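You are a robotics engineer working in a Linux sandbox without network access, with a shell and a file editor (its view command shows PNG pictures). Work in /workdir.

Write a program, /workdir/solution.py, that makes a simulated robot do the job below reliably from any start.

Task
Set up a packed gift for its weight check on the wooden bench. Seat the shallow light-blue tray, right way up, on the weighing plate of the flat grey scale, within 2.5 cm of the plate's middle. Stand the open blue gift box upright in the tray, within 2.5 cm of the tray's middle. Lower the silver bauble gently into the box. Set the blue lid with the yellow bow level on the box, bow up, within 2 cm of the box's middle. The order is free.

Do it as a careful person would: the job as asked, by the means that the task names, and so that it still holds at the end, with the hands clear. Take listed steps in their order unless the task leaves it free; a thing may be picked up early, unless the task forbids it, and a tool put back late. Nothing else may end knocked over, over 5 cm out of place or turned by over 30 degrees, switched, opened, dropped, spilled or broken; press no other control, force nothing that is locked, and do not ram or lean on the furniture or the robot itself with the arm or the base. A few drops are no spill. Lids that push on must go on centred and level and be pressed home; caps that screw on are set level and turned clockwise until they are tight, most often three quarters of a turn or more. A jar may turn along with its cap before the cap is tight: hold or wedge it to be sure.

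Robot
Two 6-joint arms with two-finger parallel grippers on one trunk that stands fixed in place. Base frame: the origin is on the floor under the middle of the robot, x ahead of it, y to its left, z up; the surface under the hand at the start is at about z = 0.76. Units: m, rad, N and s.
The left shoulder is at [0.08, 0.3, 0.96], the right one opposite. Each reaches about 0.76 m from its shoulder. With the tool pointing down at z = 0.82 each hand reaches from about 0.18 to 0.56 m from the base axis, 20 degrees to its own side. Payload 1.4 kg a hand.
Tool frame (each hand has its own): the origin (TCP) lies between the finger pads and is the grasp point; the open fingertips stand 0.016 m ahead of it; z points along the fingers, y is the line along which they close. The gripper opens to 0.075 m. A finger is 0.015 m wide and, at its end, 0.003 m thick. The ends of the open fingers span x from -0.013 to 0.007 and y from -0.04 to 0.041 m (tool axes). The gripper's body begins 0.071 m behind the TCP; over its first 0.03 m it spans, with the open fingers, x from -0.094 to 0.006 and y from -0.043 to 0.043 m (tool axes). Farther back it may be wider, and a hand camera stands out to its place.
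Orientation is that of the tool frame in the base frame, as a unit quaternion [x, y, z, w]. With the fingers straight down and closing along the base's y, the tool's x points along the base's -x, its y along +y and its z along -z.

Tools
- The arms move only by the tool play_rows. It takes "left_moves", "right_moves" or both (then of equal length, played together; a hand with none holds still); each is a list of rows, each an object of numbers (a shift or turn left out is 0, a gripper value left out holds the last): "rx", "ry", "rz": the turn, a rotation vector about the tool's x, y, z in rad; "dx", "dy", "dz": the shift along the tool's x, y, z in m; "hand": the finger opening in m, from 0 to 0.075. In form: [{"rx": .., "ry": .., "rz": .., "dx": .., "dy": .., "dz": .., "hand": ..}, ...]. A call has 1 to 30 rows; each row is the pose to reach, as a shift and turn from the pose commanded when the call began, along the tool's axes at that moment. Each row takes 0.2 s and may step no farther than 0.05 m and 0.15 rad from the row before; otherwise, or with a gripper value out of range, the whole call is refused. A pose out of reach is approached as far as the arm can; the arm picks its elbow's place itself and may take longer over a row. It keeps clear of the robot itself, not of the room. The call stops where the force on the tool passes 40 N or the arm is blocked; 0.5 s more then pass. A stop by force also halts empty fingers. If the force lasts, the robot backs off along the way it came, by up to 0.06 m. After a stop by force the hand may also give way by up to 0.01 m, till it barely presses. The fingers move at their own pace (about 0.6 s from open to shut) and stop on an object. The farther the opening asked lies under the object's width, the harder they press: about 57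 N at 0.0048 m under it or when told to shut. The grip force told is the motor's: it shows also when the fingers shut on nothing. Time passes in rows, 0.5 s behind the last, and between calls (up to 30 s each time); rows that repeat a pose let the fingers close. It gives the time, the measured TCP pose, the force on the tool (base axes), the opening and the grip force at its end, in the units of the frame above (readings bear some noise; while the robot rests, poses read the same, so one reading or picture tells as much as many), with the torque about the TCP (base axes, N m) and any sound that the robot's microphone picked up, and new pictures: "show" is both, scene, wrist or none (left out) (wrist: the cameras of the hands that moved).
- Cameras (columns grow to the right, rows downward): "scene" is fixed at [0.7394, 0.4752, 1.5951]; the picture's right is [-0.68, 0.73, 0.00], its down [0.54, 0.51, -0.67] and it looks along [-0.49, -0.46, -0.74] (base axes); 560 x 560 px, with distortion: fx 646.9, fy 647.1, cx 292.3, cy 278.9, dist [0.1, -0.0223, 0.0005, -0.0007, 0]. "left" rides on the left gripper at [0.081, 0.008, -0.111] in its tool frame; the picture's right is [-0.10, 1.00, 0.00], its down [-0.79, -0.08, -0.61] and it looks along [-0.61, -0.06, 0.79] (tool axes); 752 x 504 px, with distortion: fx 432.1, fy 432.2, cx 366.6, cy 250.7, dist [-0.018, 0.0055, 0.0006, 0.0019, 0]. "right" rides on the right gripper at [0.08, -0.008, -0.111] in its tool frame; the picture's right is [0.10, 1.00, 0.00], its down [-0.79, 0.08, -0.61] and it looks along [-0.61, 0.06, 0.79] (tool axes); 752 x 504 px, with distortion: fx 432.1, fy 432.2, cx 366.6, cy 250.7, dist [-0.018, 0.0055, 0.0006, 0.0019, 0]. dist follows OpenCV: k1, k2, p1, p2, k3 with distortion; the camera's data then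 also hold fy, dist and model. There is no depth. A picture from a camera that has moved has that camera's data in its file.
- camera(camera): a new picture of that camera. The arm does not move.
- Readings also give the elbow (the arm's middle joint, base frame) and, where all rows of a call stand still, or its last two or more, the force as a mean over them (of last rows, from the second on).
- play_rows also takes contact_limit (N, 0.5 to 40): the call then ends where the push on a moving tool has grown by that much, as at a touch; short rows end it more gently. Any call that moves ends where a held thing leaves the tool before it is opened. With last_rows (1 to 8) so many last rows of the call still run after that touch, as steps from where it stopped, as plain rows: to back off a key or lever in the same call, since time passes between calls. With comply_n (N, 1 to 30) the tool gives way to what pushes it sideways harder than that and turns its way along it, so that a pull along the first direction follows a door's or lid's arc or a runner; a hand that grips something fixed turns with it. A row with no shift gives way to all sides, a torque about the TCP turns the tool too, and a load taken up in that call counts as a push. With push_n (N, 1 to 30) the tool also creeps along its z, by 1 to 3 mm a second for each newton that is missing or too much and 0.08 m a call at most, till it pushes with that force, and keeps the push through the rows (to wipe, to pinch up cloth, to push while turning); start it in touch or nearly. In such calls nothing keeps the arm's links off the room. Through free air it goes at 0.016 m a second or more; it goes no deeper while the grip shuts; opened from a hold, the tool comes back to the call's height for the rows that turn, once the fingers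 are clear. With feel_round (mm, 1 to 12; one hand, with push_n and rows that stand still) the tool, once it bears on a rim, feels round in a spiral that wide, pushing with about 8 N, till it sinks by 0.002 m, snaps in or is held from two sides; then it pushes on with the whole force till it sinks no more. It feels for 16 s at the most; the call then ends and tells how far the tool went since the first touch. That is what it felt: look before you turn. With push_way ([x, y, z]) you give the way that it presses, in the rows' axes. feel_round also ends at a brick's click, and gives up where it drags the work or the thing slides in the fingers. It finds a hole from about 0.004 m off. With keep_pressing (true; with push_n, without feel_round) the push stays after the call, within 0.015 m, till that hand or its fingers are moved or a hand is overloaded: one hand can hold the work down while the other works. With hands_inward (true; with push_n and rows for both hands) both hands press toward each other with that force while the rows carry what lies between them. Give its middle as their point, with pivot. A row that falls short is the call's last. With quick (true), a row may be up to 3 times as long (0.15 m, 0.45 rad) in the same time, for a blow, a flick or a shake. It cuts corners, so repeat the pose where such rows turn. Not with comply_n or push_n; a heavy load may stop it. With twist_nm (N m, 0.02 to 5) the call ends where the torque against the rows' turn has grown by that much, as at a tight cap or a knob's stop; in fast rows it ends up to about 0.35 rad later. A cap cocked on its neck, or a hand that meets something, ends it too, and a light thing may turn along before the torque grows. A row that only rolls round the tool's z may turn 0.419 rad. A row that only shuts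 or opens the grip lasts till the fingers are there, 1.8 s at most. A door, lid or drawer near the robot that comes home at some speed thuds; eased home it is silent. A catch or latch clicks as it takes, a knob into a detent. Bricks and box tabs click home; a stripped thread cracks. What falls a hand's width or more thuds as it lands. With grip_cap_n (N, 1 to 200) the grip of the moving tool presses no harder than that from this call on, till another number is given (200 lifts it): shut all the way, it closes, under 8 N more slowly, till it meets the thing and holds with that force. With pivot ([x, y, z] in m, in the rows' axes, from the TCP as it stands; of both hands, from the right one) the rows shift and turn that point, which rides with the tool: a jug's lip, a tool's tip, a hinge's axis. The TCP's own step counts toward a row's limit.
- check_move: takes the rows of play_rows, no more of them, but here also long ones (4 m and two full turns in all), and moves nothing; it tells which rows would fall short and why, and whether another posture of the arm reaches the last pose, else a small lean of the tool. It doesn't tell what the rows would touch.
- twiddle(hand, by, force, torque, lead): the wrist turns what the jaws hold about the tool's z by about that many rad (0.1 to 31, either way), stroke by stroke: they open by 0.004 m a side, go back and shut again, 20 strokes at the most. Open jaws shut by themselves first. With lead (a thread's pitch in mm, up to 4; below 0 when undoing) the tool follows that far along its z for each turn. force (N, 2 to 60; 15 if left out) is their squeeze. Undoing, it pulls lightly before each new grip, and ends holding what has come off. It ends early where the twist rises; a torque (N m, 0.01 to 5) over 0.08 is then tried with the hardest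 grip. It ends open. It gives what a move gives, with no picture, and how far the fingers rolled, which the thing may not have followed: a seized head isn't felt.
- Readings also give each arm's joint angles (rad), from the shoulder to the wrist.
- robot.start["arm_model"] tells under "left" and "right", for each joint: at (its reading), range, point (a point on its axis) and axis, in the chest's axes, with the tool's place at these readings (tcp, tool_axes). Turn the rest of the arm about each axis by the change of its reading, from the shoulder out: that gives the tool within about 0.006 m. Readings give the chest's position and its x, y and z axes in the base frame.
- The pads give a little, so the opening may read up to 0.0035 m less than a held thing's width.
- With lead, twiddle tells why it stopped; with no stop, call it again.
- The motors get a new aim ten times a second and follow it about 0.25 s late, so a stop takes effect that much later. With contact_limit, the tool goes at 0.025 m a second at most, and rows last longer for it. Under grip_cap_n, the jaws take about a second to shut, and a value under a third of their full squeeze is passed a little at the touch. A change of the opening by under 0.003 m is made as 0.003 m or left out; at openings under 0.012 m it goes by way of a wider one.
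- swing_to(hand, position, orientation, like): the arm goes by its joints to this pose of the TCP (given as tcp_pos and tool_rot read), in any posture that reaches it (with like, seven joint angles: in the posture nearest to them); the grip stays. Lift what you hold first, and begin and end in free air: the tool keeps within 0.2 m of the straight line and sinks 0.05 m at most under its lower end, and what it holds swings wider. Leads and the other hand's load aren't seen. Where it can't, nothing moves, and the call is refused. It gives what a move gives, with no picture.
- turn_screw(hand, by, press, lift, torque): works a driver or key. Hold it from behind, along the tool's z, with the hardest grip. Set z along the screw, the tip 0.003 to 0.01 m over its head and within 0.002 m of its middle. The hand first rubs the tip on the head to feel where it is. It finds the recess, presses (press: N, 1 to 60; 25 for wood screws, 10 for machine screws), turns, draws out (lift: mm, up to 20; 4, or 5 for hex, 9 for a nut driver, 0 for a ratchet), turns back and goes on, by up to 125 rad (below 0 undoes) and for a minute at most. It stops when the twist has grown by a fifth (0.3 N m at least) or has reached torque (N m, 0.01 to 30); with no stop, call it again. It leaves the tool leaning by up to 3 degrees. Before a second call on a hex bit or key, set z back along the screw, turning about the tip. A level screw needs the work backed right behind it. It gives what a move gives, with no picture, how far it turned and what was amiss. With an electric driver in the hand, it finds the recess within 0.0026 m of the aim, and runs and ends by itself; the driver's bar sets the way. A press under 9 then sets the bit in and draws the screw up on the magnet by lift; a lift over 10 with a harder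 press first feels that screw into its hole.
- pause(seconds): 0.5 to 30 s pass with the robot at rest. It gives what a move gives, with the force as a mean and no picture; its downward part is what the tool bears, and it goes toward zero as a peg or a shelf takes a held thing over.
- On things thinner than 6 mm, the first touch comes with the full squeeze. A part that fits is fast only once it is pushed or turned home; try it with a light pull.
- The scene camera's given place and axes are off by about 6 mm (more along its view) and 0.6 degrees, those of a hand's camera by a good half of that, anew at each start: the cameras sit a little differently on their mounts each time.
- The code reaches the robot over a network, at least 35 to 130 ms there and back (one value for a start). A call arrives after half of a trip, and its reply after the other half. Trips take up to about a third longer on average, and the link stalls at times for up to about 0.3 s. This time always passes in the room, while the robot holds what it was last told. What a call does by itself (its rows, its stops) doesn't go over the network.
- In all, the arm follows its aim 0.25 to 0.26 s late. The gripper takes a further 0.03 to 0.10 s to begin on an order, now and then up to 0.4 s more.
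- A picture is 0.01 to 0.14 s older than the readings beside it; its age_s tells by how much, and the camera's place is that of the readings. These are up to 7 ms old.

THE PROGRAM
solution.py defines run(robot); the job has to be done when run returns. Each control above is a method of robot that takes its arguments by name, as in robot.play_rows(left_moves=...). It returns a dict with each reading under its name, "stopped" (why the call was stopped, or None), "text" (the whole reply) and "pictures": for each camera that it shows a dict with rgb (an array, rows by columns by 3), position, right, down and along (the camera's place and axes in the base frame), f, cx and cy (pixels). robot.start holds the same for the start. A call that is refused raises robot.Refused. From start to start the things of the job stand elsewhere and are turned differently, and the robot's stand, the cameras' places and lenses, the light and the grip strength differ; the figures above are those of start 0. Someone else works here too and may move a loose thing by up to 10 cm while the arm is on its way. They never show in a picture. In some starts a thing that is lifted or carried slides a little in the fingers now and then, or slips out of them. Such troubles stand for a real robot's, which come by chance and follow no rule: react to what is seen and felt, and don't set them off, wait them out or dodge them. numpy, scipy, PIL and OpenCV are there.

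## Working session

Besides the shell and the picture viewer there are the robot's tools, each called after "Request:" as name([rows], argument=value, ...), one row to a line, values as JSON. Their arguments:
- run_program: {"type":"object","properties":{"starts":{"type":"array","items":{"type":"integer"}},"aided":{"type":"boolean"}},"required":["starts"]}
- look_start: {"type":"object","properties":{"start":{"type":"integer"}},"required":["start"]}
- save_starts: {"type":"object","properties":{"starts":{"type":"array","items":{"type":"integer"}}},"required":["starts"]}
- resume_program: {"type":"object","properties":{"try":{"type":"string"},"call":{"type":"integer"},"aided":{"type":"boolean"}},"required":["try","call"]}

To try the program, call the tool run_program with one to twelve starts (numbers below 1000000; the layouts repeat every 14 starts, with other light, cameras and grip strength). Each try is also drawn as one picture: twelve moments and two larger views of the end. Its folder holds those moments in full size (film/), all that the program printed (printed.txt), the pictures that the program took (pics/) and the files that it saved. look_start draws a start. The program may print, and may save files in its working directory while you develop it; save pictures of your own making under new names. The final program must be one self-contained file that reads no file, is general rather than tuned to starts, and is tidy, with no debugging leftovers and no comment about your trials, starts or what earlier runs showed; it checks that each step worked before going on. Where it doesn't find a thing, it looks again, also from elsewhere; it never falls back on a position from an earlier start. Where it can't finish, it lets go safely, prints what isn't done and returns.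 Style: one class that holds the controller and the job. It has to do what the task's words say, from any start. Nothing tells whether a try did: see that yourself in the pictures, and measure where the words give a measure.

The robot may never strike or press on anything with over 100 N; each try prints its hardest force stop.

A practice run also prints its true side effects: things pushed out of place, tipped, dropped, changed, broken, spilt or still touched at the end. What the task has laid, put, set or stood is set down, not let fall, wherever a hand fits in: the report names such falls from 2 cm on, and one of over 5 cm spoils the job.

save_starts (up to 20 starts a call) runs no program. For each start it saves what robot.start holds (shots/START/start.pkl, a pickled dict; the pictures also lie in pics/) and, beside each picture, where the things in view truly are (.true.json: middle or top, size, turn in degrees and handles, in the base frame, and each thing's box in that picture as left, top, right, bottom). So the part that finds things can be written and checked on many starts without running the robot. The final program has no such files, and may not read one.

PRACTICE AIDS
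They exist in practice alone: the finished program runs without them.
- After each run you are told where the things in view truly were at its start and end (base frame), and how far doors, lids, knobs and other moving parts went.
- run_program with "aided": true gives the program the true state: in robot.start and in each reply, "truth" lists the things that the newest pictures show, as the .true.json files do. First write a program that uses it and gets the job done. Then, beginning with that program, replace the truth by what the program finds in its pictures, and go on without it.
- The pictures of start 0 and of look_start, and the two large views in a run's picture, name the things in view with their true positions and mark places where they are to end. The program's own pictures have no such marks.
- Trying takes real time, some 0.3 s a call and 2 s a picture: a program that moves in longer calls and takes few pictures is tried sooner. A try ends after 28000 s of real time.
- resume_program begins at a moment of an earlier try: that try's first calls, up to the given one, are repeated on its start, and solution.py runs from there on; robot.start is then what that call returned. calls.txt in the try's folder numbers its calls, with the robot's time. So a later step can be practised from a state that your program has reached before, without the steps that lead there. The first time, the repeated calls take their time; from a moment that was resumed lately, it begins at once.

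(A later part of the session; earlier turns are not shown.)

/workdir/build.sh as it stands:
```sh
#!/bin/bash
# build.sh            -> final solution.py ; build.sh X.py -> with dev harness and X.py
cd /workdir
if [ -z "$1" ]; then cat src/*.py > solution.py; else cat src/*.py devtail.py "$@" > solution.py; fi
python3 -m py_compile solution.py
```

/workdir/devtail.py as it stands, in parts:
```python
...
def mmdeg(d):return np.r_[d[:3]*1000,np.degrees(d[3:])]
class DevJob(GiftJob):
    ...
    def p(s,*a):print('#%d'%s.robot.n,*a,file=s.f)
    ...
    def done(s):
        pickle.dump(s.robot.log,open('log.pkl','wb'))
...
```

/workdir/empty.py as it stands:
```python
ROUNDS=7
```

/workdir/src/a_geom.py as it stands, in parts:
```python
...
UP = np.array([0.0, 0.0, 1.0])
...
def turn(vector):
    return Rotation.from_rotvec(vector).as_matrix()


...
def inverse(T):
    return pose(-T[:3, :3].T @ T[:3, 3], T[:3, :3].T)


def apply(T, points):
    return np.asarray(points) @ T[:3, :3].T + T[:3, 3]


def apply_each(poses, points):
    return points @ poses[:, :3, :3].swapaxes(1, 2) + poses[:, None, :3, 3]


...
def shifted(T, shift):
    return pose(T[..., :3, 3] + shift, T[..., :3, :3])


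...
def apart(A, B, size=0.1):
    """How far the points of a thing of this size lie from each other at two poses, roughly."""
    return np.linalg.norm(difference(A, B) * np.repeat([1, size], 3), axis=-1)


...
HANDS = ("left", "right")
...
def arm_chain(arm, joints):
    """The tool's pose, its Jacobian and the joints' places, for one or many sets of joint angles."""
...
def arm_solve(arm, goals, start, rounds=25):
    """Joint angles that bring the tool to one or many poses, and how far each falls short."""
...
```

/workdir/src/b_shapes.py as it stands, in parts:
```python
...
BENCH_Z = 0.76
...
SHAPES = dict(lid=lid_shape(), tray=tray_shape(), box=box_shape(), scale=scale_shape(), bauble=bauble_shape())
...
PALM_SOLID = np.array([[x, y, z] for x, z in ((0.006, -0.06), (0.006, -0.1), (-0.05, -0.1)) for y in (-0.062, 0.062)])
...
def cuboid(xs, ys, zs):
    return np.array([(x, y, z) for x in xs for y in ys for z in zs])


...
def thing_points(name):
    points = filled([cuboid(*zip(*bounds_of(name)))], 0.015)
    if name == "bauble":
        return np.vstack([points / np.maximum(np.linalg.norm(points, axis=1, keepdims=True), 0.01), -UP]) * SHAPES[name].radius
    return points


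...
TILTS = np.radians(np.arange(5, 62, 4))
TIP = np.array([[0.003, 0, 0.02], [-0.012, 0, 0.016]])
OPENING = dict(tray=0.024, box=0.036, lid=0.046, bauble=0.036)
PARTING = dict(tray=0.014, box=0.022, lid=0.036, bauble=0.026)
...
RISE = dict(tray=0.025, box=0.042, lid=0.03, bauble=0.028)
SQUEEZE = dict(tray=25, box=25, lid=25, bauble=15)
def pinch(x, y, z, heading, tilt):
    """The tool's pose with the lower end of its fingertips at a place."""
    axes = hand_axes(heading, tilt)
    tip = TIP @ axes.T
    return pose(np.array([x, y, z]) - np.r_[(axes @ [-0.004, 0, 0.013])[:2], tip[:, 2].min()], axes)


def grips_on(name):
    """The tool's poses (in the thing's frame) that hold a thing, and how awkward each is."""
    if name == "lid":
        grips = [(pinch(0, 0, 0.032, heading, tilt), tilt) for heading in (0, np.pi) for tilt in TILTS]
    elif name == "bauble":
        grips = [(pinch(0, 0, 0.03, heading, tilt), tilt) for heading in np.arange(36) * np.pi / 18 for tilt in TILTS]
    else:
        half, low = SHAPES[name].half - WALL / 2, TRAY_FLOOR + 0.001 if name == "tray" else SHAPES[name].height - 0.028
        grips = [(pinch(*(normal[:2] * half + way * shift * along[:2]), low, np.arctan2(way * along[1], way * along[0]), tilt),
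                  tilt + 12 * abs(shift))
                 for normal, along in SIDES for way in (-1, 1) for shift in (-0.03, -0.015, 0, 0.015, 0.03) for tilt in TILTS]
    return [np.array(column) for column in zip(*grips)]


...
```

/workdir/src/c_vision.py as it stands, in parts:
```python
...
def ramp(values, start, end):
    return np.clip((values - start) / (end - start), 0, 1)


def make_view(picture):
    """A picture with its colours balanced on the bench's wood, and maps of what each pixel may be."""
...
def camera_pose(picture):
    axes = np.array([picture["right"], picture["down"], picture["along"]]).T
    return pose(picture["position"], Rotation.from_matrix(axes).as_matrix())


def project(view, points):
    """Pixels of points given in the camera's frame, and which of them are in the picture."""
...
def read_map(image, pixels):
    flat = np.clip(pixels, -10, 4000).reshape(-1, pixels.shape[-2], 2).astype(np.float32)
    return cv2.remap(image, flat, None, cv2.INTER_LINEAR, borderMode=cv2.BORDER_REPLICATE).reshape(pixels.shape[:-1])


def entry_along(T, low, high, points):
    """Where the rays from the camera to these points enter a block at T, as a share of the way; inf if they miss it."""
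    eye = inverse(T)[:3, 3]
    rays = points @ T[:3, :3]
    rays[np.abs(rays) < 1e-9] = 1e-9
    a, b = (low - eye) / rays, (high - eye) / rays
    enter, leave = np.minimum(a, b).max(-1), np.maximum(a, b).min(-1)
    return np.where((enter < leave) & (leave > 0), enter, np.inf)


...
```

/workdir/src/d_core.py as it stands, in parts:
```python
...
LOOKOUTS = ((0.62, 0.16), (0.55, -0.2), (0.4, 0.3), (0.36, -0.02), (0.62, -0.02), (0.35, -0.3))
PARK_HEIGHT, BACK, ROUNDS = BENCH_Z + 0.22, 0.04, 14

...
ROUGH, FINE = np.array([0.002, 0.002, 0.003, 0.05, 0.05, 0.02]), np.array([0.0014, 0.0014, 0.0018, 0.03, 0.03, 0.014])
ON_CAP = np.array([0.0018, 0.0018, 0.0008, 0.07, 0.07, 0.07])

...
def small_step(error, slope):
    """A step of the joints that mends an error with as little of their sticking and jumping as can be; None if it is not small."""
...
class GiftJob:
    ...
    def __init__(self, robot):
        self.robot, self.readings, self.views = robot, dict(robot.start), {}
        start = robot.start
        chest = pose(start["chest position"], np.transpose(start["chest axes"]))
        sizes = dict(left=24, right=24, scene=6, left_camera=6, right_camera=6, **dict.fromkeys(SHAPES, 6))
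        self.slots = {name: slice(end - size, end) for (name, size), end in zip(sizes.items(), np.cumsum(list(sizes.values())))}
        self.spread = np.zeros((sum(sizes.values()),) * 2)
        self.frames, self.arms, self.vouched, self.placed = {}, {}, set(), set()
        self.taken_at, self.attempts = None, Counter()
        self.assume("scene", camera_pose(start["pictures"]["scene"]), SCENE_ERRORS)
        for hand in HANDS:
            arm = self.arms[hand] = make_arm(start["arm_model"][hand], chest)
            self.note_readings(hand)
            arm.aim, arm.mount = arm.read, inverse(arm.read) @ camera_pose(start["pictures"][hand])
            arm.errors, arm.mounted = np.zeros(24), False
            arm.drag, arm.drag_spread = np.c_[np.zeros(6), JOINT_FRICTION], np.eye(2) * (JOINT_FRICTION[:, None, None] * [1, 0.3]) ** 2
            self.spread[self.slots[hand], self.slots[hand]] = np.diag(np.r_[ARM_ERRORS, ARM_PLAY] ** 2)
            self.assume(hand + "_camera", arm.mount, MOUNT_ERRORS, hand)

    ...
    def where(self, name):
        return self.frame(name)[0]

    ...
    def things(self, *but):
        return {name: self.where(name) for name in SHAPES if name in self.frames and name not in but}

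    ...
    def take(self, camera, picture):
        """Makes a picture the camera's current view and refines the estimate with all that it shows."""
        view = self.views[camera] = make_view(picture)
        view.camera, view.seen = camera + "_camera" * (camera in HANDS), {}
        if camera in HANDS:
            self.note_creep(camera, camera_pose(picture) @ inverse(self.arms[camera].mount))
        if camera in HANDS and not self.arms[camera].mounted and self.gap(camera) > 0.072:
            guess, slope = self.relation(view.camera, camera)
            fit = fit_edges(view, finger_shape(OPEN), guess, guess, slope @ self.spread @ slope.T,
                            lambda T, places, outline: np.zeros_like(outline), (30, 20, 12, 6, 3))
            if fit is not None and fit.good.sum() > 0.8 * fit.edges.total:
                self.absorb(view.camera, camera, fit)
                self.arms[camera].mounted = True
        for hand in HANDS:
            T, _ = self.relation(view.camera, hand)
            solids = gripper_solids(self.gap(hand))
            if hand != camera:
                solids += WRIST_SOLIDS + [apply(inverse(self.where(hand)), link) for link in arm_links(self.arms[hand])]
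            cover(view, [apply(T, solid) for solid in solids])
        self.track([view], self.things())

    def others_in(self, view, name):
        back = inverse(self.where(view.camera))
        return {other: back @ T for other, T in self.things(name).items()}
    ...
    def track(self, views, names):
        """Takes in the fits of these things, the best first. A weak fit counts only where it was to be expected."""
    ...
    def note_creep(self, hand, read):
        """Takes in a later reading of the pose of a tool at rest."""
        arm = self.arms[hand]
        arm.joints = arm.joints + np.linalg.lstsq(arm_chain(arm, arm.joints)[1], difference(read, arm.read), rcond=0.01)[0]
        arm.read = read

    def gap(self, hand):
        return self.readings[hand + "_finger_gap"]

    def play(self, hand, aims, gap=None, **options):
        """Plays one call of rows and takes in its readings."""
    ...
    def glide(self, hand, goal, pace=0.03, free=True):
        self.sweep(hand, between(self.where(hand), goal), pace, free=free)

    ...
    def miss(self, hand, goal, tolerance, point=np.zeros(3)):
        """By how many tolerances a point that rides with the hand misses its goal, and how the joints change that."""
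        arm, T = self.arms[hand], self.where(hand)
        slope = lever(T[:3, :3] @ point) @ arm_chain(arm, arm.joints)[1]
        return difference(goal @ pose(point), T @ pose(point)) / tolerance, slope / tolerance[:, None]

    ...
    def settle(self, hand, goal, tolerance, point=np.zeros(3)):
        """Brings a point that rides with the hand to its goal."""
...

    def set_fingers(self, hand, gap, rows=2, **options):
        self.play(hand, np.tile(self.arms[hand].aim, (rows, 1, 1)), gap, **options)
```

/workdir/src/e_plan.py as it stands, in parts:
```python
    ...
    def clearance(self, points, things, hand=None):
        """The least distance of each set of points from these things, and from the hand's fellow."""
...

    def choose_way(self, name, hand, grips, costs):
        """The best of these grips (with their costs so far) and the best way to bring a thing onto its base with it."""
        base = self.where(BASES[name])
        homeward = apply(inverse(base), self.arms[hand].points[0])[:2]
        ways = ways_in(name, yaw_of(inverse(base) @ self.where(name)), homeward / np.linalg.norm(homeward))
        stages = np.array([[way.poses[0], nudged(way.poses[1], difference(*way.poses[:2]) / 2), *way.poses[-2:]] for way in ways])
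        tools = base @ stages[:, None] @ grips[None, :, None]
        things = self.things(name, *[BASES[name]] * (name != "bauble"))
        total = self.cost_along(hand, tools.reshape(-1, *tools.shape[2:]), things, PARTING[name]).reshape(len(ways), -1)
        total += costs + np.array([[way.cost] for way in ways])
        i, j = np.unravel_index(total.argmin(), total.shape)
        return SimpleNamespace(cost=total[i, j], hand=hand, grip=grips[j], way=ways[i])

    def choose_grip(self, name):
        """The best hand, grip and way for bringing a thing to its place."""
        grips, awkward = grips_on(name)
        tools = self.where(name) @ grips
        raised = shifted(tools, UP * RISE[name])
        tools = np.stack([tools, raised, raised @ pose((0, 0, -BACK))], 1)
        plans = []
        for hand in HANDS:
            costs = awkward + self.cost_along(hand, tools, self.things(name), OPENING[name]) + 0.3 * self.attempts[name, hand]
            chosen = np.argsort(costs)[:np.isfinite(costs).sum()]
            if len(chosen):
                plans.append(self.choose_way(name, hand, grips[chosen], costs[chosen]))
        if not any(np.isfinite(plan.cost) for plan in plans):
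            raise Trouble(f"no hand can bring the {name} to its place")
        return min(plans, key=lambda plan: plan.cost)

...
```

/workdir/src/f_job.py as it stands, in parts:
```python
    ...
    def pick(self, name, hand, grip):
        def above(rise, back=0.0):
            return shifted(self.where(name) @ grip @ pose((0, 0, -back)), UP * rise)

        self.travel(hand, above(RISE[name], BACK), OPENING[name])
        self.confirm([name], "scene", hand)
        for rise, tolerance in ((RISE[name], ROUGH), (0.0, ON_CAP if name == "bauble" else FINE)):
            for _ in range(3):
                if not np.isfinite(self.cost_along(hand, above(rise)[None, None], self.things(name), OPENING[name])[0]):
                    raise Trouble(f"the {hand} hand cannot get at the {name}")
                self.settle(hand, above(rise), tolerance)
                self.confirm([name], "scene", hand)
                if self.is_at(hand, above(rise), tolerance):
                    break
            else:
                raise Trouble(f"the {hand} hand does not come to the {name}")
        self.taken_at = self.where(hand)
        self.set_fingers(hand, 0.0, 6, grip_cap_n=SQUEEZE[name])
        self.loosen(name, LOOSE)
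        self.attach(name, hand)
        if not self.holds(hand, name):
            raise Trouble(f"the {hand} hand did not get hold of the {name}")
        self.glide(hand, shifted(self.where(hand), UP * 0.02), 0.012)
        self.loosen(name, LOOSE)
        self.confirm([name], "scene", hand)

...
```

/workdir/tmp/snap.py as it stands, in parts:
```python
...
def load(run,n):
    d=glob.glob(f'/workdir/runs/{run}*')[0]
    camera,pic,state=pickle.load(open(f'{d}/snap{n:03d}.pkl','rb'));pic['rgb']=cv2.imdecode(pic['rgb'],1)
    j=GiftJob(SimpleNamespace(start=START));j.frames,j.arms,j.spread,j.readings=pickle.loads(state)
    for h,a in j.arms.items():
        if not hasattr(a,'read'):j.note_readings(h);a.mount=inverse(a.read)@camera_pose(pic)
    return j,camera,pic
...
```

```bash
cd /workdir; cat devtail.py; cat tmp/x_step.py; cat tmp/t22.py; cat tmp/d.sh; cat tmp/t13.py; cat tmp/snap.py
```

```text
import pickle, time
RESUME=None
np.set_printoptions(precision=1, suppress=True, linewidth=200)
NAMES={'weighing tray':'tray','gift box':'box','box lid':'lid','parcel scale':'scale','round bauble':'bauble'}
class Spy:
    def __init__(s,robot):
        s.r=robot;s.start=robot.start;s.Refused=robot.Refused;s.n=0;s.truth=robot.start.get('truth');s.log=[];s.pics=3
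    def __getattr__(s,name):
        def f(**k):
            o=getattr(s.r,name)(**k);s.n+=1;s.pics+=len(o.get('pictures') or {})
            if o.get('truth'):s.truth=o['truth']
            s.log.append((name,k,{a:b for a,b in o.items() if a!='pictures'}))
            return o
        return f
def mmdeg(d):return np.r_[d[:3]*1000,np.degrees(d[3:])]
class DevJob(GiftJob):
    def __init__(s,robot):
        s.f=open('dev.txt','w',buffering=1);spy=Spy(robot)
        if RESUME:spy.start=pickle.load(open('/workdir/shots/0/start.pkl','rb'))
        super().__init__(spy);s.grip=np.eye(4)
    def p(s,*a):print('#%d'%s.robot.n,*a,file=s.f)
    def say(s,t):s.p('SAY',t);print(t)
    def take(s,camera,picture):
        state=pickle.dumps((s.frames,s.arms,s.spread,s.readings and {k:v for k,v in s.readings.items() if k!='pictures'}))
        before=s.things()
        super().take(camera,picture);v=s.views[camera];out=''
        pickle.dump((camera,{k:(cv2.imencode('.png',x)[1] if k=='rgb' else x) for k,x in picture.items()},state),open('snap%03d.pkl'%s.robot.n if s.robot.n else 'snap000%s.pkl'%camera,'wb'))
        for n in before:
            if n in v.seen:f=v.seen[n];out+=' %s:%d/%d/%.2f/%.2f/s%.0f'%(n,f.count,f.against,f.share,f.hue,f.surprise)
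            else:
                f=s.best_fit(v,n)
                if f is not None:out+=' (%s:%d/%d/%.2f/%.2f)'%(n,f.count,f.against,f.share,f.hue)
        s.p('look',camera,'pic',s.robot.pics-1,out)
    def truth(s,*names):
        for t in s.robot.truth or ():
            n=NAMES.get(t['name'])
            if n in names and 'centre' in t:
                e=''
                if n in s.frames:
                    T=s.where(n);e='est %s yaw %.1f lean %.1f'%(T[:3,3]*1000,np.degrees(yaw_of(T)),np.degrees(lean_of(T)))
                s.p('   truth',n,t['centre'],t['foot_top_z'],t['yaw'],t['tilt'],e)
    def sweep(s,hand,way,*a,**k):
        goal=way[-1];d0=apart(goal,s.where(hand))
        try:super().sweep(hand,way,*a,**k)
        finally:s.p('glide',hand,'%.0f'%(d0*1000),'to',(goal[:3,3]*1000).round(),'top %.0f'%(way[:,2,3].max()*1000),'err',mmdeg(difference(s.where(hand),goal)),'F',s.readings[hand+'_force'],'gap',s.gap(hand))
    def set_fingers(s,hand,gap,*a,**k):
        r=super().set_fingers(hand,gap,*a,**k);s.p('fingers',hand,gap,k,'->',s.gap(hand),s.readings[hand+'_grip_force'],r or '');return r
    def choose_grip(s,name,*a,**k):
        p=super().choose_grip(name,*a,**k);T=s.where(name)@p.grip;P=s.where(BASES[name])@p.way.poses[-1];G=P@p.grip;hd=lambda T:np.degrees(np.arctan2(-T[0,1],T[1,1]))
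        s.p('PLAN %s %s tilt %.0f hd %.0f>%.0f at %s c%.2f'%(name,p.hand,np.degrees(np.arccos(-T[2,2])),hd(T),hd(G),((G-P)[:2,3]*1000).round(),p.cost));s.grip=p.grip;return p
    def settle(s,hand,goal,tol,*a,**k):
        n=s.robot.n;super().settle(hand,goal,tol,*a,**k);e=s.miss(hand,goal,tol,*a)[0];s.p('settle %d calls miss %.1f'%(s.robot.n-n,np.linalg.norm(e)),mmdeg(e*tol))
    def confirm(s,names,*c):
        try:super().confirm(names,*c)
        finally:
          if names:
            n=names[0];s.truth(*names)
            if s.frames[n].parent in HANDS:s.p('   in hand',mmdeg(difference(inverse(s.frames[n].pose),s.grip)))
            if len(names)>1 or s.is_placed(n):
                T=s.relation(BASES[n],n)[0];s.p('   rel',n,(T[:3,3]-SEATS[n])*1000,'yaw %.1f lean %.1f doubt %.1f'%(np.degrees(wrapped(yaw_of(T),np.pi/2)),np.degrees(lean_of(T)),1000*s.doubt(BASES[n],n)))
    def fit_in(s,*a):
        r=super().fit_in(*a);s.p('FIT_IN',a[0],r);return r
    def seek_near(s,name):
        r=super().seek_near(name);s.p('seek_near',name,r);return r
    def begin(s):
        if not RESUME:return super().begin()
        import glob
        s.frames,s.arms,s.spread,s.readings,s.vouched,s.placed,s.taken_at=pickle.load(open(glob.glob('/workdir/runs/%s*'%RESUME[0])[0]+'/state%03d.pkl'%RESUME[1],'rb'));s.robot.n=RESUME[1]
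    def survey(s):
        pickle.dump((s.frames,s.arms,s.spread,{k:v for k,v in s.readings.items() if k!='pictures'},s.vouched,s.placed,s.taken_at),open('state%03d.pkl'%s.robot.n,'wb'))
        s.p('SURVEY');super().survey();s.truth(*SHAPES);s.p('placed',s.placed,*['%s %s %.1f'%(n,(s.relation(BASES[n],n)[0][:3,3]-SEATS[n])*1000,np.degrees(lean_of(s.relation(BASES[n],n)[0]))) for n in s.placed])
    def seek(s,name,*a,**k):
        r=super().seek(name,*a,**k);s.p('seek',name,r,s.where(name)[:3,3]*1000 if r else '',[c for c,v in s.views.items() if name in v.seen]);return r
    def done(s):
        pickle.dump(s.robot.log,open('log.pkl','wb'))
def run(robot):
    j=DevJob(robot)
    try:j.run()
    except Exception:
        import traceback;j.p('CRASH',traceback.format_exc());print('CRASH')
    finally:j.done()
RESUME=('014_start4',91)
class Exp(DevJob):
    def run(s):
        s.begin();s.survey();hand='left';name='bauble';arm=s.arms[hand];rng=np.random.default_rng(0)
        grip=pinch(0,0,0.03,np.radians(5),np.radians(53));s.frames[name].pose[:3,:3]=np.eye(3)
        goal=lambda r:shifted(s.where(name)@grip,[0,0,r])
        s.travel(hand,goal(0.035),0.036);s.confirm([name],hand)
        TOL=np.array([0.0022,0.0022,0.0008,0.07,0.07,0.07])
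        for i in range(12):
            G=goal(0.02+0.004*rng.random());v='BCD'[i%3]
            s.glide(hand,goal(0.05),0.012);s.glide(hand,G,0.012);out=[]
            err=lambda:'%.1f,%.1f,%.1f'%tuple(difference(s.where(hand),G)[:3]*1000)
            out.append(err());gaps=[0.046,0.036]*2
            s.play(hand,np.tile(arm.aim,(4,1,1)),gaps);out.append(err())
            for k in range(6):
                e,sl=s.miss(hand,G,TOL)
                if np.linalg.norm(e)<1:break
                if v=='B':aim=shifted(arm.aim,(e*TOL)[:3]*0.8)
                else:
                    step=small_step(e,sl)
                    if step is None:step=np.linalg.solve(sl,e)
                    q=arm_solve(arm,arm.aim,arm.joints)[0]+step
                    aim=arm_chain(arm,q)[0];out.append('j'+''.join(str(j) for j in np.flatnonzero(np.abs(step)>1e-9)))
                if v=='D':s.follow(hand,arm.joints+step*easing(np.abs(step).max()/0.02));aim=arm.aim
                s.play(hand,np.tile(aim,(4,1,1)),gaps);out.append(err())
            z=arm.read[2,3];s.set_fingers(hand,0.014,6);out.append('shut %.1f'%((arm.read[2,3]-z)*1000));s.set_fingers(hand,0.036,2)
            s.p('X',v,*out)
def run(robot):
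    j=Exp(robot)
    try:j.run()
    except Exception:
        import traceback;print(traceback.format_exc()[-600:])
exec(open('/workdir/tmp/snap.py').read().split("if __name__")[0])
ims=[]
for spec in sys.argv[1:]:
    run,last=spec.split(':');d=glob.glob(f'/workdir/runs/{run}*')[0]
    xs,ys,zs=np.arange(0.3,0.85,0.01),np.arange(-0.5,0.55,0.01),np.arange(0.79,1.0,0.02)
    P=np.stack(np.meshgrid(xs,ys,zs,indexing='ij'),-1).reshape(-1,3);free=np.zeros(len(P));t=0
    for f in sorted(glob.glob(d+'/snap???.pkl')):
        n=int(f[-7:-4])
        if n>int(last):break
        j,c,p=load(run,n);v=make_view(p);t0=time.time()
        if c in HANDS:j.note_creep(c,camera_pose(p)@inverse(j.arms[c].mount))
        px,seen=project(v,apply(inverse(j.where(c+'_camera'*(c in HANDS))),P))
        m=cv2.erode(v.colours['wood'],np.ones((7,7)))
        free+=seen*(read_map(m,px.reshape(len(xs),-1,2)).ravel()>0.95);t+=time.time()-t0
    print(run,t)
    F=free.reshape(len(xs),len(ys),len(zs))
    row=[]
    for k in (0,2,4,6,9):
        im=np.where(F[:,:,k]>1,255,np.where(F[:,:,k]>0,150,0)).astype(np.uint8);im=cv2.cvtColor(cv2.resize(im[::-1,::-1],None,fx=3.4,fy=3.4,interpolation=0),cv2.COLOR_GRAY2BGR)
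        for n,T in j.things().items():cv2.circle(im,(int((0.545-T[1,3])*340),int((0.845-T[0,3])*340)),int(SHAPES[n].half.min()*340),(0,0,255),1)
        cv2.putText(im,'%.2f'%zs[k],(150,180),0,0.5,(255,0,0),2);row.append(im)
    ims.append(np.hstack(row))
cv2.imwrite('/workdir/tmp/a.png',np.vstack(ims))
#!/bin/bash
# d.sh RUNPREFIX from to [grep -v pattern]
awk -v a=$2 -v b=$3 '{n=substr($1,2)+0; if(n>=a&&n<=b)print}' /workdir/runs/$1*/dev.txt | grep -vE "${4:-zzzz}" | cut -c1-${W:-190}
exec(open('/workdir/tmp/off.py').read())
def desc(j,n,p):
    T=j.where(n)@p.grip;P=j.where(BASES[n])@p.way.poses[-1];G=P@p.grip
    hd=lambda T:np.degrees(np.arctan2(-T[0,1],T[1,1]))
    el=[j.joints_for(p.hand,X,j.arms[p.hand].at)[0][2] for X in (T,shifted(T,UP*RISE[n]),j.where(BASES[n])@p.way.poses[0]@p.grip,G)]
    return '%s %s t%.0f hd %.0f>%.0f at %s el %.2f c%.2f|'%(n,p.hand[0],np.degrees(np.arccos(-T[2,2])),hd(T),hd(G),((G-P if n!='bauble' else P-j.where('box'))[:2,3]*1000).round().astype(int),min(el),p.cost)
for i in (map(int,sys.argv[1:]) if sys.argv[1:] else range(14)):
    s=pickle.load(open(f'/workdir/shots/{i}/start.pkl','rb'));j=GiftJob(SimpleNamespace(start=s));TP=start_truth(i)
    for n,T in TP.items():j.assume(n,T,STANDING)
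    out='';t=time.time()
    for n,base in BASES.items():
        B=j.where(base)
        try:
            p=j.choose_grip(n);out+=desc(j,n,p);j.assume(n,B@p.way.poses[-1],STANDING)
        except Trouble as e:out+=str(e)+'|';j.assume(n,B@pose(SEATS[n]),STANDING)
    print(i,'%.1f'%(time.time()-t),out)
exec(open('/workdir/tmp/off.py').read())
def load(run,n):
    d=glob.glob(f'/workdir/runs/{run}*')[0]
    camera,pic,state=pickle.load(open(f'{d}/snap{n:03d}.pkl','rb'));pic['rgb']=cv2.imdecode(pic['rgb'],1)
    j=GiftJob(SimpleNamespace(start=START));j.frames,j.arms,j.spread,j.readings=pickle.loads(state)
    for h,a in j.arms.items():
        if not hasattr(a,'read'):j.note_readings(h);a.mount=inverse(a.read)@camera_pose(pic)
    return j,camera,pic
START=pickle.load(open('/workdir/shots/0/start.pkl','rb'))
def draw(j,camera,only=None,dots=True):
    v=j.views[camera];sc=2 if camera=='scene' else 1.5;im=cv2.resize(v.rgb[:,:,::-1],None,fx=sc,fy=sc,interpolation=cv2.INTER_CUBIC);txt=''
    cov=cv2.resize(v.covered,im.shape[1::-1])>0.5
    im[cov]=im[cov]*[1,0.8,1]+[0,0,20]*(im[cov]<230)
    for n in j.things():
        f=v.seen.get(n) or j.best_fit(v,n)
        if f is None or (only and n not in only):continue
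        txt+=(' %s:%d/%d/%.2f/%.2f/%.2f' if n in v.seen else ' (%s:%d/%d/%.2f/%.2f/%.2f)')%(n,f.count,f.against,f.share,f.match,f.hue)
        px=project(v,apply(f.pose,f.edges.places))[0]
        if dots:
          for t,h,g in zip(px,f.edges.hit,f.good):
            cv2.circle(im,tuple(((t+0.5)*sc*16-8).astype(int)),24,(0,255,0) if g else (0,0,255) if h else (255,0,255),-1,cv2.LINE_AA,4)
    if camera=='scene':
        c=project(v,apply(inverse(j.where('scene')),j.where(only[0] if only else 'scale')[:3,3]+UP*0.04))[0]*sc
        x,y=int(np.clip(c[0]-282,0,im.shape[1]-564)),int(np.clip(c[1]-189,0,im.shape[0]-378));im=cv2.resize(im[y:y+378,x:x+564],None,fx=2,fy=2)
    else:im=np.ascontiguousarray(im[::-1,::-1])
    return im,txt
if __name__=='__main__':
    ims=[];only=[a for a in sys.argv[2:] if a in SHAPES]
    for n in [int(a) for a in sys.argv[2:] if a.isdigit()]:
        j,camera,pic=load(sys.argv[1],n);j.take(camera,pic);im,txt=draw(j,camera,only,'-n' not in sys.argv);print(n,camera,txt)
        cv2.putText(im,str(n),(5,30),0,1,(0,0,255),2);ims.append(im)
    cols=1 if len(ims)==1 else 2 if len(ims)<=4 else 3
    mosaic(ims,'/workdir/tmp/a.png',cols,{1:1100,2:750,3:600}[cols])
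```

```bash
cd /workdir; cp -r src tmp/src_bak4; python3 - <<'EOF'
import re
def sub(path, a, b, count=1):
    s=open(path).read(); assert a in s, (path, a); open(path,'w').write(s.replace(a,b,count))
sub('src/b_shapes.py','''        grips = [(pinch(0, 0, 0.03, heading, tilt), tilt) for heading in np.arange(36) * np.pi / 18 for tilt in TILTS]''',
'''        grips = [(pinch(*(turn(UP * heading) @ CAP), heading, tilt), tilt) for heading in np.arange(36) * np.pi / 18 for tilt in TILTS]''')
sub('src/b_shapes.py','''OPENING = dict(''','''CAP = np.array([0.0013, 0, 0.0318])
OPENING = dict(''')
sub('src/d_core.py','ON_CAP = np.array([0.0018, 0.0018, 0.0008, 0.07, 0.07, 0.07])','ON_CAP = np.array([0.002, 0.002, 0.0008, 0.07, 0.07, 0.07])')
sub('src/d_core.py','''    def set_fingers(self''','''    def creep(self, hand, goal, tolerance):
        """Settles with fluttering fingers. These shake the joints loose, so that the hand stays put when they close."""
        arm, gaps = self.arms[hand], self.gap(hand) + np.array([0.01, 0])
        if apart(goal, self.where(hand)) > 0.012:
            self.glide(hand, shifted(goal, UP * 0.005), 0.012)
        aim, there = arm.aim, False
        for _ in range(10):
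            self.play(hand, np.tile(aim, (4, 1, 1)), gaps)
            error, slope = self.miss(hand, goal, tolerance)
            stayed, there = there, np.linalg.norm(error) < 1 + 0.3 * there
            if there and stayed:
                break
            if not there:
                step = small_step(error, slope)
                step = np.linalg.solve(slope, error) if step is None else step
                aim = arm_chain(arm, arm_solve(arm, aim, arm.joints)[0] + step)[0]

    def set_fingers(self''')
sub('src/f_job.py','''        for rise, tolerance in ((RISE[name], ROUGH), (0.0, ON_CAP if name == "bauble" else FINE)):
''','''        last = (self.creep, ON_CAP) if name == "bauble" else (self.settle, FINE)
        for rise, approach, tolerance in ((RISE[name], self.settle, ROUGH), (0.0, *last)):
''')
sub('src/f_job.py','''                self.settle(hand, above(rise), tolerance)''','''                approach(hand, above(rise), tolerance)''')
sub('src/f_job.py','''        self.set_fingers(hand, 0.0, 6, grip_cap_n=SQUEEZE[name])
''','''        if name == "bauble":
            self.set_fingers(hand, 0.0, 10, grip_cap_n=7)
        self.set_fingers(hand, 0.0, 6, grip_cap_n=SQUEEZE[name])
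''')
sub('devtail.py','''    def confirm(s,names,*c):''','''    def creep(s,hand,goal,tol):
        n=s.robot.n;super().creep(hand,goal,tol);e=s.miss(hand,goal,tol)[0];s.p('creep %d calls miss %.1f'%(s.robot.n-n,np.linalg.norm(e)),mmdeg(e*tol))
    def confirm(s,names,*c):''')
EOF
cat tmp/off.py; ls runs | tail -15; for r in 013_start5 013_start9 013_start6 014_start3 014_start4 014_start10 012_start2; do echo $r; grep PLAN runs/$r*/dev.txt; done
```

```text
import time,sys,pickle,json,numpy as np,cv2,glob
sys.path.insert(0,'/workdir/tmp')
from mos import mosaic
np.set_printoptions(precision=2,suppress=True,linewidth=200)
exec(compile(''.join(open(f).read() for f in sorted(glob.glob('/workdir/src/*.py'))),'all','exec'))
NAMES={'weighing tray':'tray','gift box':'box','box lid':'lid','parcel scale':'scale','round bauble':'bauble'}
def truth_poses(truth):
    out={}
    for t in truth:
        if t['name'] in NAMES and 'centre' in t:
            n=NAMES[t['name']];c=t['centre']
            out[n]=flat_pose(c[0],c[1],t['foot_top_z'][0]+(0.03 if n=='bauble' else 0),np.radians(t['yaw']))
    return out
def start_truth(i):
    return truth_poses(sum((json.load(open(f'/workdir/shots/{j}/pics/000_{c}.true.json'))['things'] for c in('scene','left','right') for j in range(i%14,60,14)),[]))
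def start_job(i):
    s=pickle.load(open(f'/workdir/shots/{i}/start.pkl','rb'));j=GiftJob(SimpleNamespace(start=s))
    for c in ('scene','left','right'):j.take(c,s['pictures'][c])
    for n in ('scale','box','tray','lid','bauble'):j.seek(n)
    return j
def wire(im,view,pts,sc,col):
    if pts[:,2].min()>0.01:
        cv2.polylines(im,[cv2.convexHull(((project(view,pts)[0]+0.5)*sc).astype(np.int32))],True,col,1,cv2.LINE_AA)
013_start10
013_start3
013_start4
013_start5
013_start6
013_start9
014_start10
014_start3
014_start4
015_start4
016_start4
017_start4
018_start4
019_start4
020_start4
013_start5
#7 PLAN tray left tilt 37 hd -0>-0 at [-11.  84.] c0.86
#45 PLAN box right tilt 49 hd -10>-0 at [-13. -63.] c0.92
#97 PLAN bauble left tilt 45 hd -19>-19 at [-11.   4.] c1.85
#132 PLAN lid left tilt 53 hd -7>-1 at [-13.   0.] c1.08
013_start9
#13 PLAN tray left tilt 37 hd 0>1 at [-12.  83.] c0.70
#51 PLAN tray left tilt 41 hd 0>1 at [-13.  83.] c0.72
#93 PLAN box right tilt 53 hd -21>1 at [-12. -64.] c1.02
#138 PLAN bauble left tilt 45 hd -8>-8 at [-12.   2.] c1.51
#191 PLAN lid left tilt 53 hd 26>0 at [-13.  -0.] c1.07
013_start6
#20 PLAN tray left tilt 25 hd -0>-0 at [-9. 84.] c0.56
#57 PLAN box right tilt 37 hd 22>0 at [-11. -64.] c0.71
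#102 PLAN box right tilt 37 hd 22>-0 at [-11. -63.] c0.73
#147 PLAN bauble right tilt 41 hd 20>20 at [-10.  -4.] c1.19
#171 PLAN bauble left tilt 37 hd -1>-1 at [-11.   0.] c0.74
#205 PLAN lid left tilt 45 hd 12>-0 at [-12.   0.] c0.83
014_start3
#6 PLAN tray left tilt 33 hd -1>-0 at [-10.  84.] c0.86
#44 PLAN box right tilt 29 hd -11>-1 at [-11. -64.] c0.59
#97 PLAN bauble left tilt 45 hd -21>-21 at [-11.   4.] c1.24
#133 PLAN lid right tilt 45 hd 97>-2 at [-12.   0.] c1.03
014_start4
#5 PLAN tray left tilt 41 hd -0>-0 at [-11.  84.] c1.18
#42 PLAN box right tilt 45 hd 18>-1 at [-13. -62.] c0.86
#98 PLAN bauble left tilt 57 hd -22>-22 at [-12.   5.] c4.08
014_start10
#5 PLAN tray left tilt 41 hd 0>0 at [-12.  83.] c0.81
#12 PLAN tray left tilt 41 hd 1>0 at [-12.  83.] c1.07
#59 PLAN box right tilt 49 hd -16>0 at [-12. -63.] c0.89
#105 PLAN bauble left tilt 49 hd -19>-19 at [-12.   4.] c1.88
#140 PLAN bauble left tilt 49 hd -19>-19 at [-12.   4.] c2.17
#182 PLAN lid right tilt 53 hd 68>0 at [-13.   0.] c1.59
012_start2
#7 PLAN tray left tilt 21 hd 0>0 at [-9. 84.] c0.39
#51 PLAN box right tilt 25 hd 17>0 at [ -9. -63.] c0.50
#98 PLAN bauble left tilt 33 hd -10>-10 at [-10.   2.] c0.62
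#134 PLAN lid right tilt 41 hd 79>0 at [-12.  -0.] c0.88
```

```bash
cd /workdir; python3 - <<'EOF'
def sub(path, a, b, count=1):
    s=open(path).read(); assert a in s, (path, a); open(path,'w').write(s.replace(a,b,count))
sub('src/c_vision.py','''def entry_along(''','''def before_wood(view, points):
    """Which of these points (camera frame) have the bare bench behind them, so that nothing can be there."""
    pixels, seen = project(view, points)
    return seen & (read_map(cv2.erode(view.colours["wood"], np.ones((7, 7))), pixels[None])[0] > 0.95)


def entry_along(''')
sub('src/d_core.py','''        self.taken_at, self.attempts = None, Counter()
''','''        self.taken_at, self.attempts, self.free = None, Counter(), np.zeros(len(OVER_BENCH), bool)
''')
sub('src/d_core.py','''        self.track([view], self.things())

''','''        self.track([view], self.things())
        self.free |= before_wood(view, apply(inverse(self.where(view.camera)), OVER_BENCH))

''')
sub('src/d_core.py','''PARK_HEIGHT, BACK''','''OVER_BENCH = cuboid(np.arange(0.3, 0.8, 0.015), np.arange(-0.5, 0.5, 0.015), [BENCH_Z + 0.05])
PARK_HEIGHT, BACK''')
sub('src/e_plan.py','''    def choose_way(self''','''    def nearness_to_others(self, tools):
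        """A cost for each pose that grows as the palm comes near to things that are not part of the job."""
        unknown = OVER_BENCH[~self.free]
        unknown = unknown[self.clearance(unknown[:, None], self.things()) > 0.06]
        palms = apply_each(tools, PALM_SOLID.mean(0)[None])
        return ramp(np.linalg.norm((palms - unknown)[..., :2], axis=-1).min(1, initial=1.0), 0.2, 0.08)

    def choose_way(self''')
sub('src/e_plan.py','''        raised = shifted(tools, UP * RISE[name])
''','''        awkward = awkward + NEARW * self.nearness_to_others(tools)
        raised = shifted(tools, UP * RISE[name])
''')
sub('src/d_core.py','PARK_HEIGHT, BACK','NEARW=1.0\nPARK_HEIGHT, BACK')
EOF
cat > tmp/t23.py <<'EOF'
exec(open('/workdir/tmp/snap.py').read().split("if __name__")[0])
import re
hd=lambda T:np.degrees(np.arctan2(-T[0,1],T[1,1]))
ims=[]
for run in sys.argv[1:]:
    d=glob.glob(f'/workdir/runs/{run}*')[0]
    plans=[(int(l.split()[0][1:]),l.split()[2]) for l in open(d+'/dev.txt') if ' PLAN ' in l]
    free=np.zeros(len(OVER_BENCH),bool);row=[];done=set()
    for c in ('scene','left','right'):
        camera,pic,state=pickle.load(open(f'{d}/snap000{c}.pkl','rb'));pic['rgb']=cv2.imdecode(pic['rgb'],1)
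        free|=before_wood(make_view(pic),apply(inverse(camera_pose(pic)),OVER_BENCH))
    for f in sorted(glob.glob(d+'/snap???.pkl')):
        n=int(f[-7:-4]);j,c,p=load(run,n);v=make_view(p)
        if c in HANDS:j.note_creep(c,camera_pose(p)@inverse(j.arms[c].mount))
        free|=before_wood(v,apply(inverse(j.where(c+'_camera'*(c in HANDS))),OVER_BENCH))
        for m,name in plans:
            if m==n and name not in done:
                done.add(name);j.free=free;out=''
                for NEARW in (0,1,2,3):
                    try:
                        p=j.choose_grip(name);T=j.where(name)@p.grip
                        out+='| %s t%.0f hd%.0f c%.2f n%.2f'%(p.hand[0],np.degrees(np.arccos(-T[2,2])),hd(T),p.cost,j.nearness_to_others(T[None])[0])
                    except Trouble as e:out+=str(e)
                print(run,name,out)
                U=OVER_BENCH[~free];k=j.clearance(U[:,None],j.things())>0.06
                im=np.full((200,380,3),255,np.uint8)
                for u,kk in zip(U,k):cv2.circle(im,(int((0.52-u[1])*360),int((0.82-u[0])*360)),2,(0,0,0) if kk else (200,200,200),-1)
                for nn,T in j.things().items():cv2.circle(im,(int((0.52-T[1,3])*360),int((0.82-T[0,3])*360)),int(SHAPES[nn].half.min()*360),(0,0,255),1)
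                cv2.rectangle(im,(0,0),(379,199),(255,0,0));row.append(im)
    while len(row)<4:row.append(row[0]*0)
    ims.append(np.hstack(row))
cv2.imwrite('/workdir/tmp/a.png',np.vstack(ims))
EOF
python3 tmp/t23.py 014_start4 014_start10 014_start3 013_start5 013_start9
```

```text
014_start4 tray | l t41 hd-0 c1.17 n0.68| l t41 hd-0 c1.85 n0.68| l t41 hd-0 c2.52 n0.68| l t41 hd-0 c3.20 n0.68
014_start4 box | r t45 hd18 c0.85 n0.81| r t61 hd18 c1.24 n0.00| r t61 hd18 c1.24 n0.00| r t61 hd18 c1.24 n0.00
014_start4 bauble | l t57 hd-22 c3.51 n0.92| l t57 hd8 c4.22 n0.61| l t57 hd8 c4.82 n0.61| l t57 hd18 c5.39 n0.51
014_start10 tray | l t41 hd0 c0.81 n1.00| l t41 hd0 c1.81 n1.00| l t41 hd0 c2.81 n1.00| l t41 hd0 c3.81 n1.00
014_start10 box | r t45 hd-16 c0.84 n0.34| r t61 hd-16 c1.17 n0.00| r t61 hd-16 c1.17 n0.00| r t61 hd-16 c1.17 n0.00
014_start10 bauble | l t49 hd-19 c1.67 n1.00| l t49 hd11 c2.48 n0.71| l t49 hd11 c3.19 n0.71| l t49 hd21 c3.84 n0.62
014_start3 tray | l t33 hd-0 c0.87 n1.00| l t33 hd-0 c1.87 n1.00| l t33 hd-0 c2.87 n1.00| l t33 hd-0 c3.87 n1.00
014_start3 box | r t29 hd-11 c0.56 n0.74| r t33 hd-11 c0.88 n0.00| r t33 hd-11 c0.88 n0.00| r t33 hd-11 c0.88 n0.00
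014_start3 bauble | l t45 hd-11 c1.14 n0.81| l t45 hd29 c1.68 n0.46| l t45 hd29 c2.14 n0.46| l t45 hd29 c2.60 n0.46
014_start3 lid | r t45 hd97 c1.49 n0.00| r t45 hd97 c1.49 n0.00| r t45 hd97 c1.49 n0.00| r t45 hd97 c1.49 n0.00
013_start5 tray | l t37 hd0 c0.85 n0.91| l t37 hd0 c1.77 n0.91| l t37 hd0 c2.68 n0.91| l t37 hd0 c3.59 n0.91
013_start5 box | r t49 hd-10 c0.90 n0.14| r t49 hd-10 c1.03 n0.14| r t49 hd-10 c1.17 n0.14| r t49 hd-10 c1.31 n0.14
013_start5 bauble | l t49 hd-19 c1.56 n0.81| l t49 hd1 c2.25 n0.62| l t49 hd1 c2.87 n0.62| l t49 hd1 c3.49 n0.62
013_start5 lid | l t53 hd-7 c1.08 n0.00| l t53 hd-7 c1.08 n0.00| l t53 hd-7 c1.08 n0.00| l t53 hd-7 c1.08 n0.00
013_start9 tray | l t41 hd0 c0.72 n1.00| l t41 hd0 c1.72 n1.00| l t41 hd0 c2.72 n1.00| l t41 hd0 c3.72 n1.00
013_start9 bauble | l t45 hd-8 c1.41 n0.85| l t49 hd12 c2.19 n0.66| l t49 hd22 c2.81 n0.57| l t49 hd22 c3.38 n0.57
```

View /workdir/tmp/a.png

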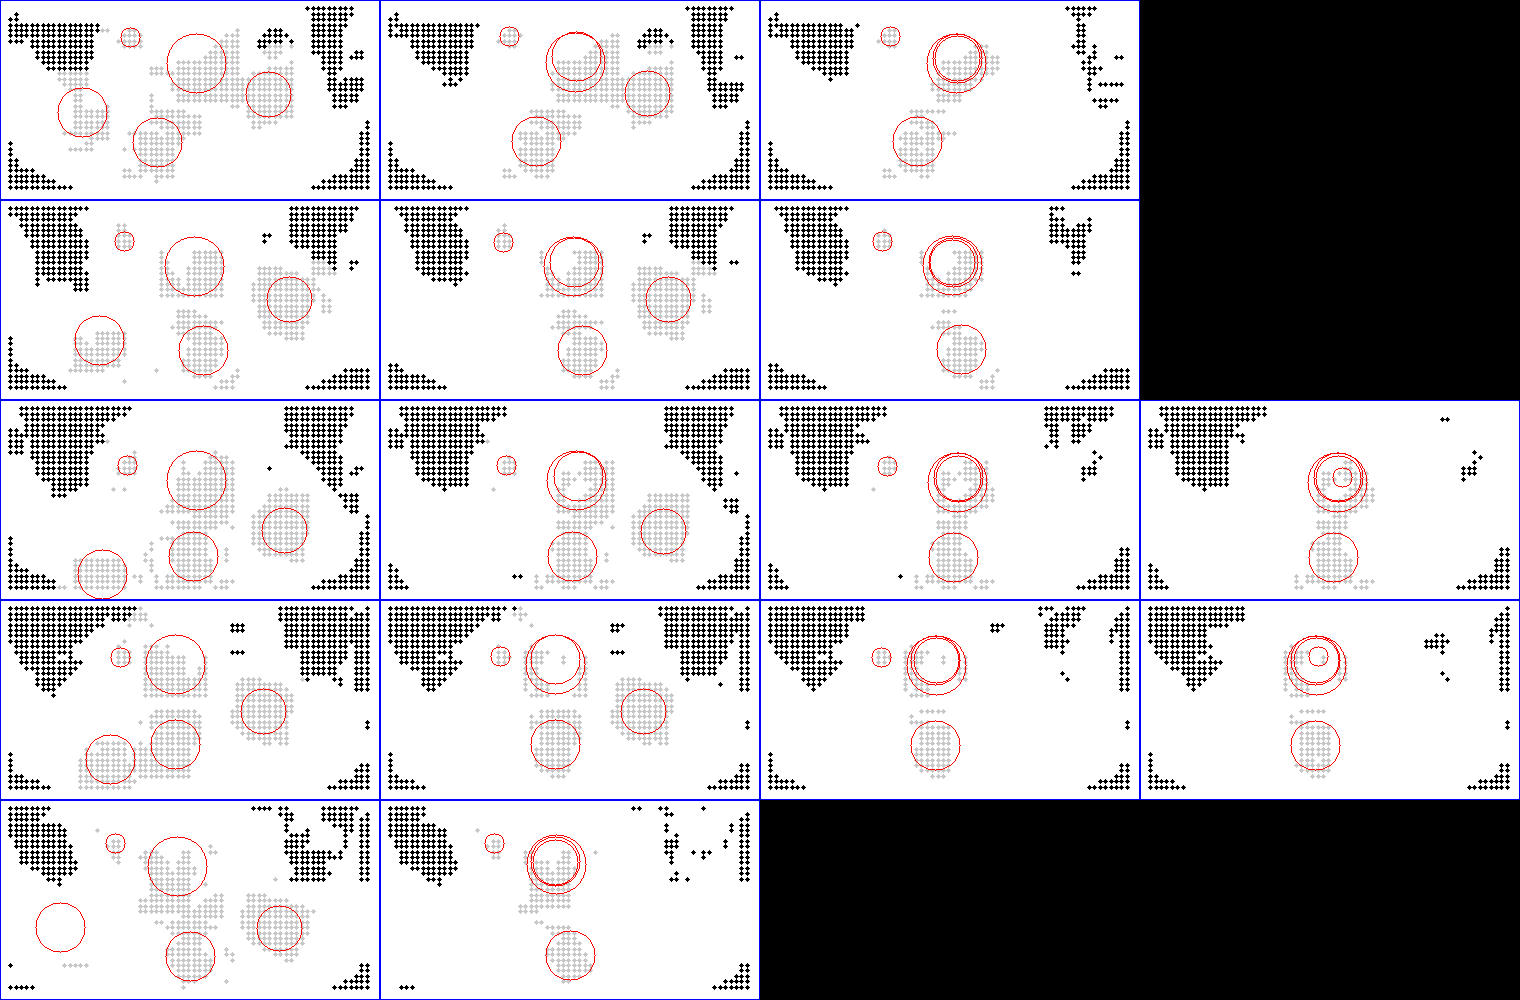

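```bash
cd /workdir; python3 - <<'EOF'
def sub(path, a, b, count=1):
    s=open(path).read(); assert a in s, (path, a); open(path,'w').write(s.replace(a,b,count))
sub('src/d_core.py','NEARW=1.0\n','')
sub('src/d_core.py','np.arange(0.3, 0.8, 0.015)','np.arange(0.45, 0.8, 0.015)')
sub('src/e_plan.py','''        awkward = awkward + NEARW * self.nearness_to_others(tools)
''','''        if name == "bauble":
            awkward = awkward + self.nearness_to_others(tools)
''')
sub('src/e_plan.py','''        return ramp(np.linalg.norm((palms - unknown)[..., :2], axis=-1).min(1, initial=1.0), 0.2, 0.08)''',
'''        return 2.4 * ramp(np.linalg.norm((palms - unknown)[..., :2], axis=-1).min(1, initial=1.0), 0.17, 0.05) ** 2''')
sub('tmp/t23.py','for NEARW in (0,1,2,3):','for NEARW in (0,)*(name=="bauble"):')
sub('tmp/t23.py','print(run,name,out)','out and print(run,name,out)')
sub('devtail.py','s.placed,s.taken_at=pickle','s.placed,s.taken_at,s.free=pickle')
sub('devtail.py','s.placed,s.taken_at),open','s.placed,s.taken_at,s.free),open')
EOF
python3 tmp/t23.py 014_start4 014_start10 014_start3 013_start5 013_start9 013_start6 012_start2; ./build.sh empty.py
```

```text
014_start4 bauble | l t57 hd8 c3.91 n0.30
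014_start10 bauble | l t49 hd11 c2.28 n0.51
014_start3 bauble | l t45 hd29 c1.33 n0.10
013_start5 bauble | l t49 hd1 c1.96 n0.33
013_start9 bauble | l t49 hd22 c1.92 n0.24
013_start6 bauble | r t41 hd-20 c1.13 n0.00
012_start2 bauble | l t33 hd10 c0.75 n0.08
```

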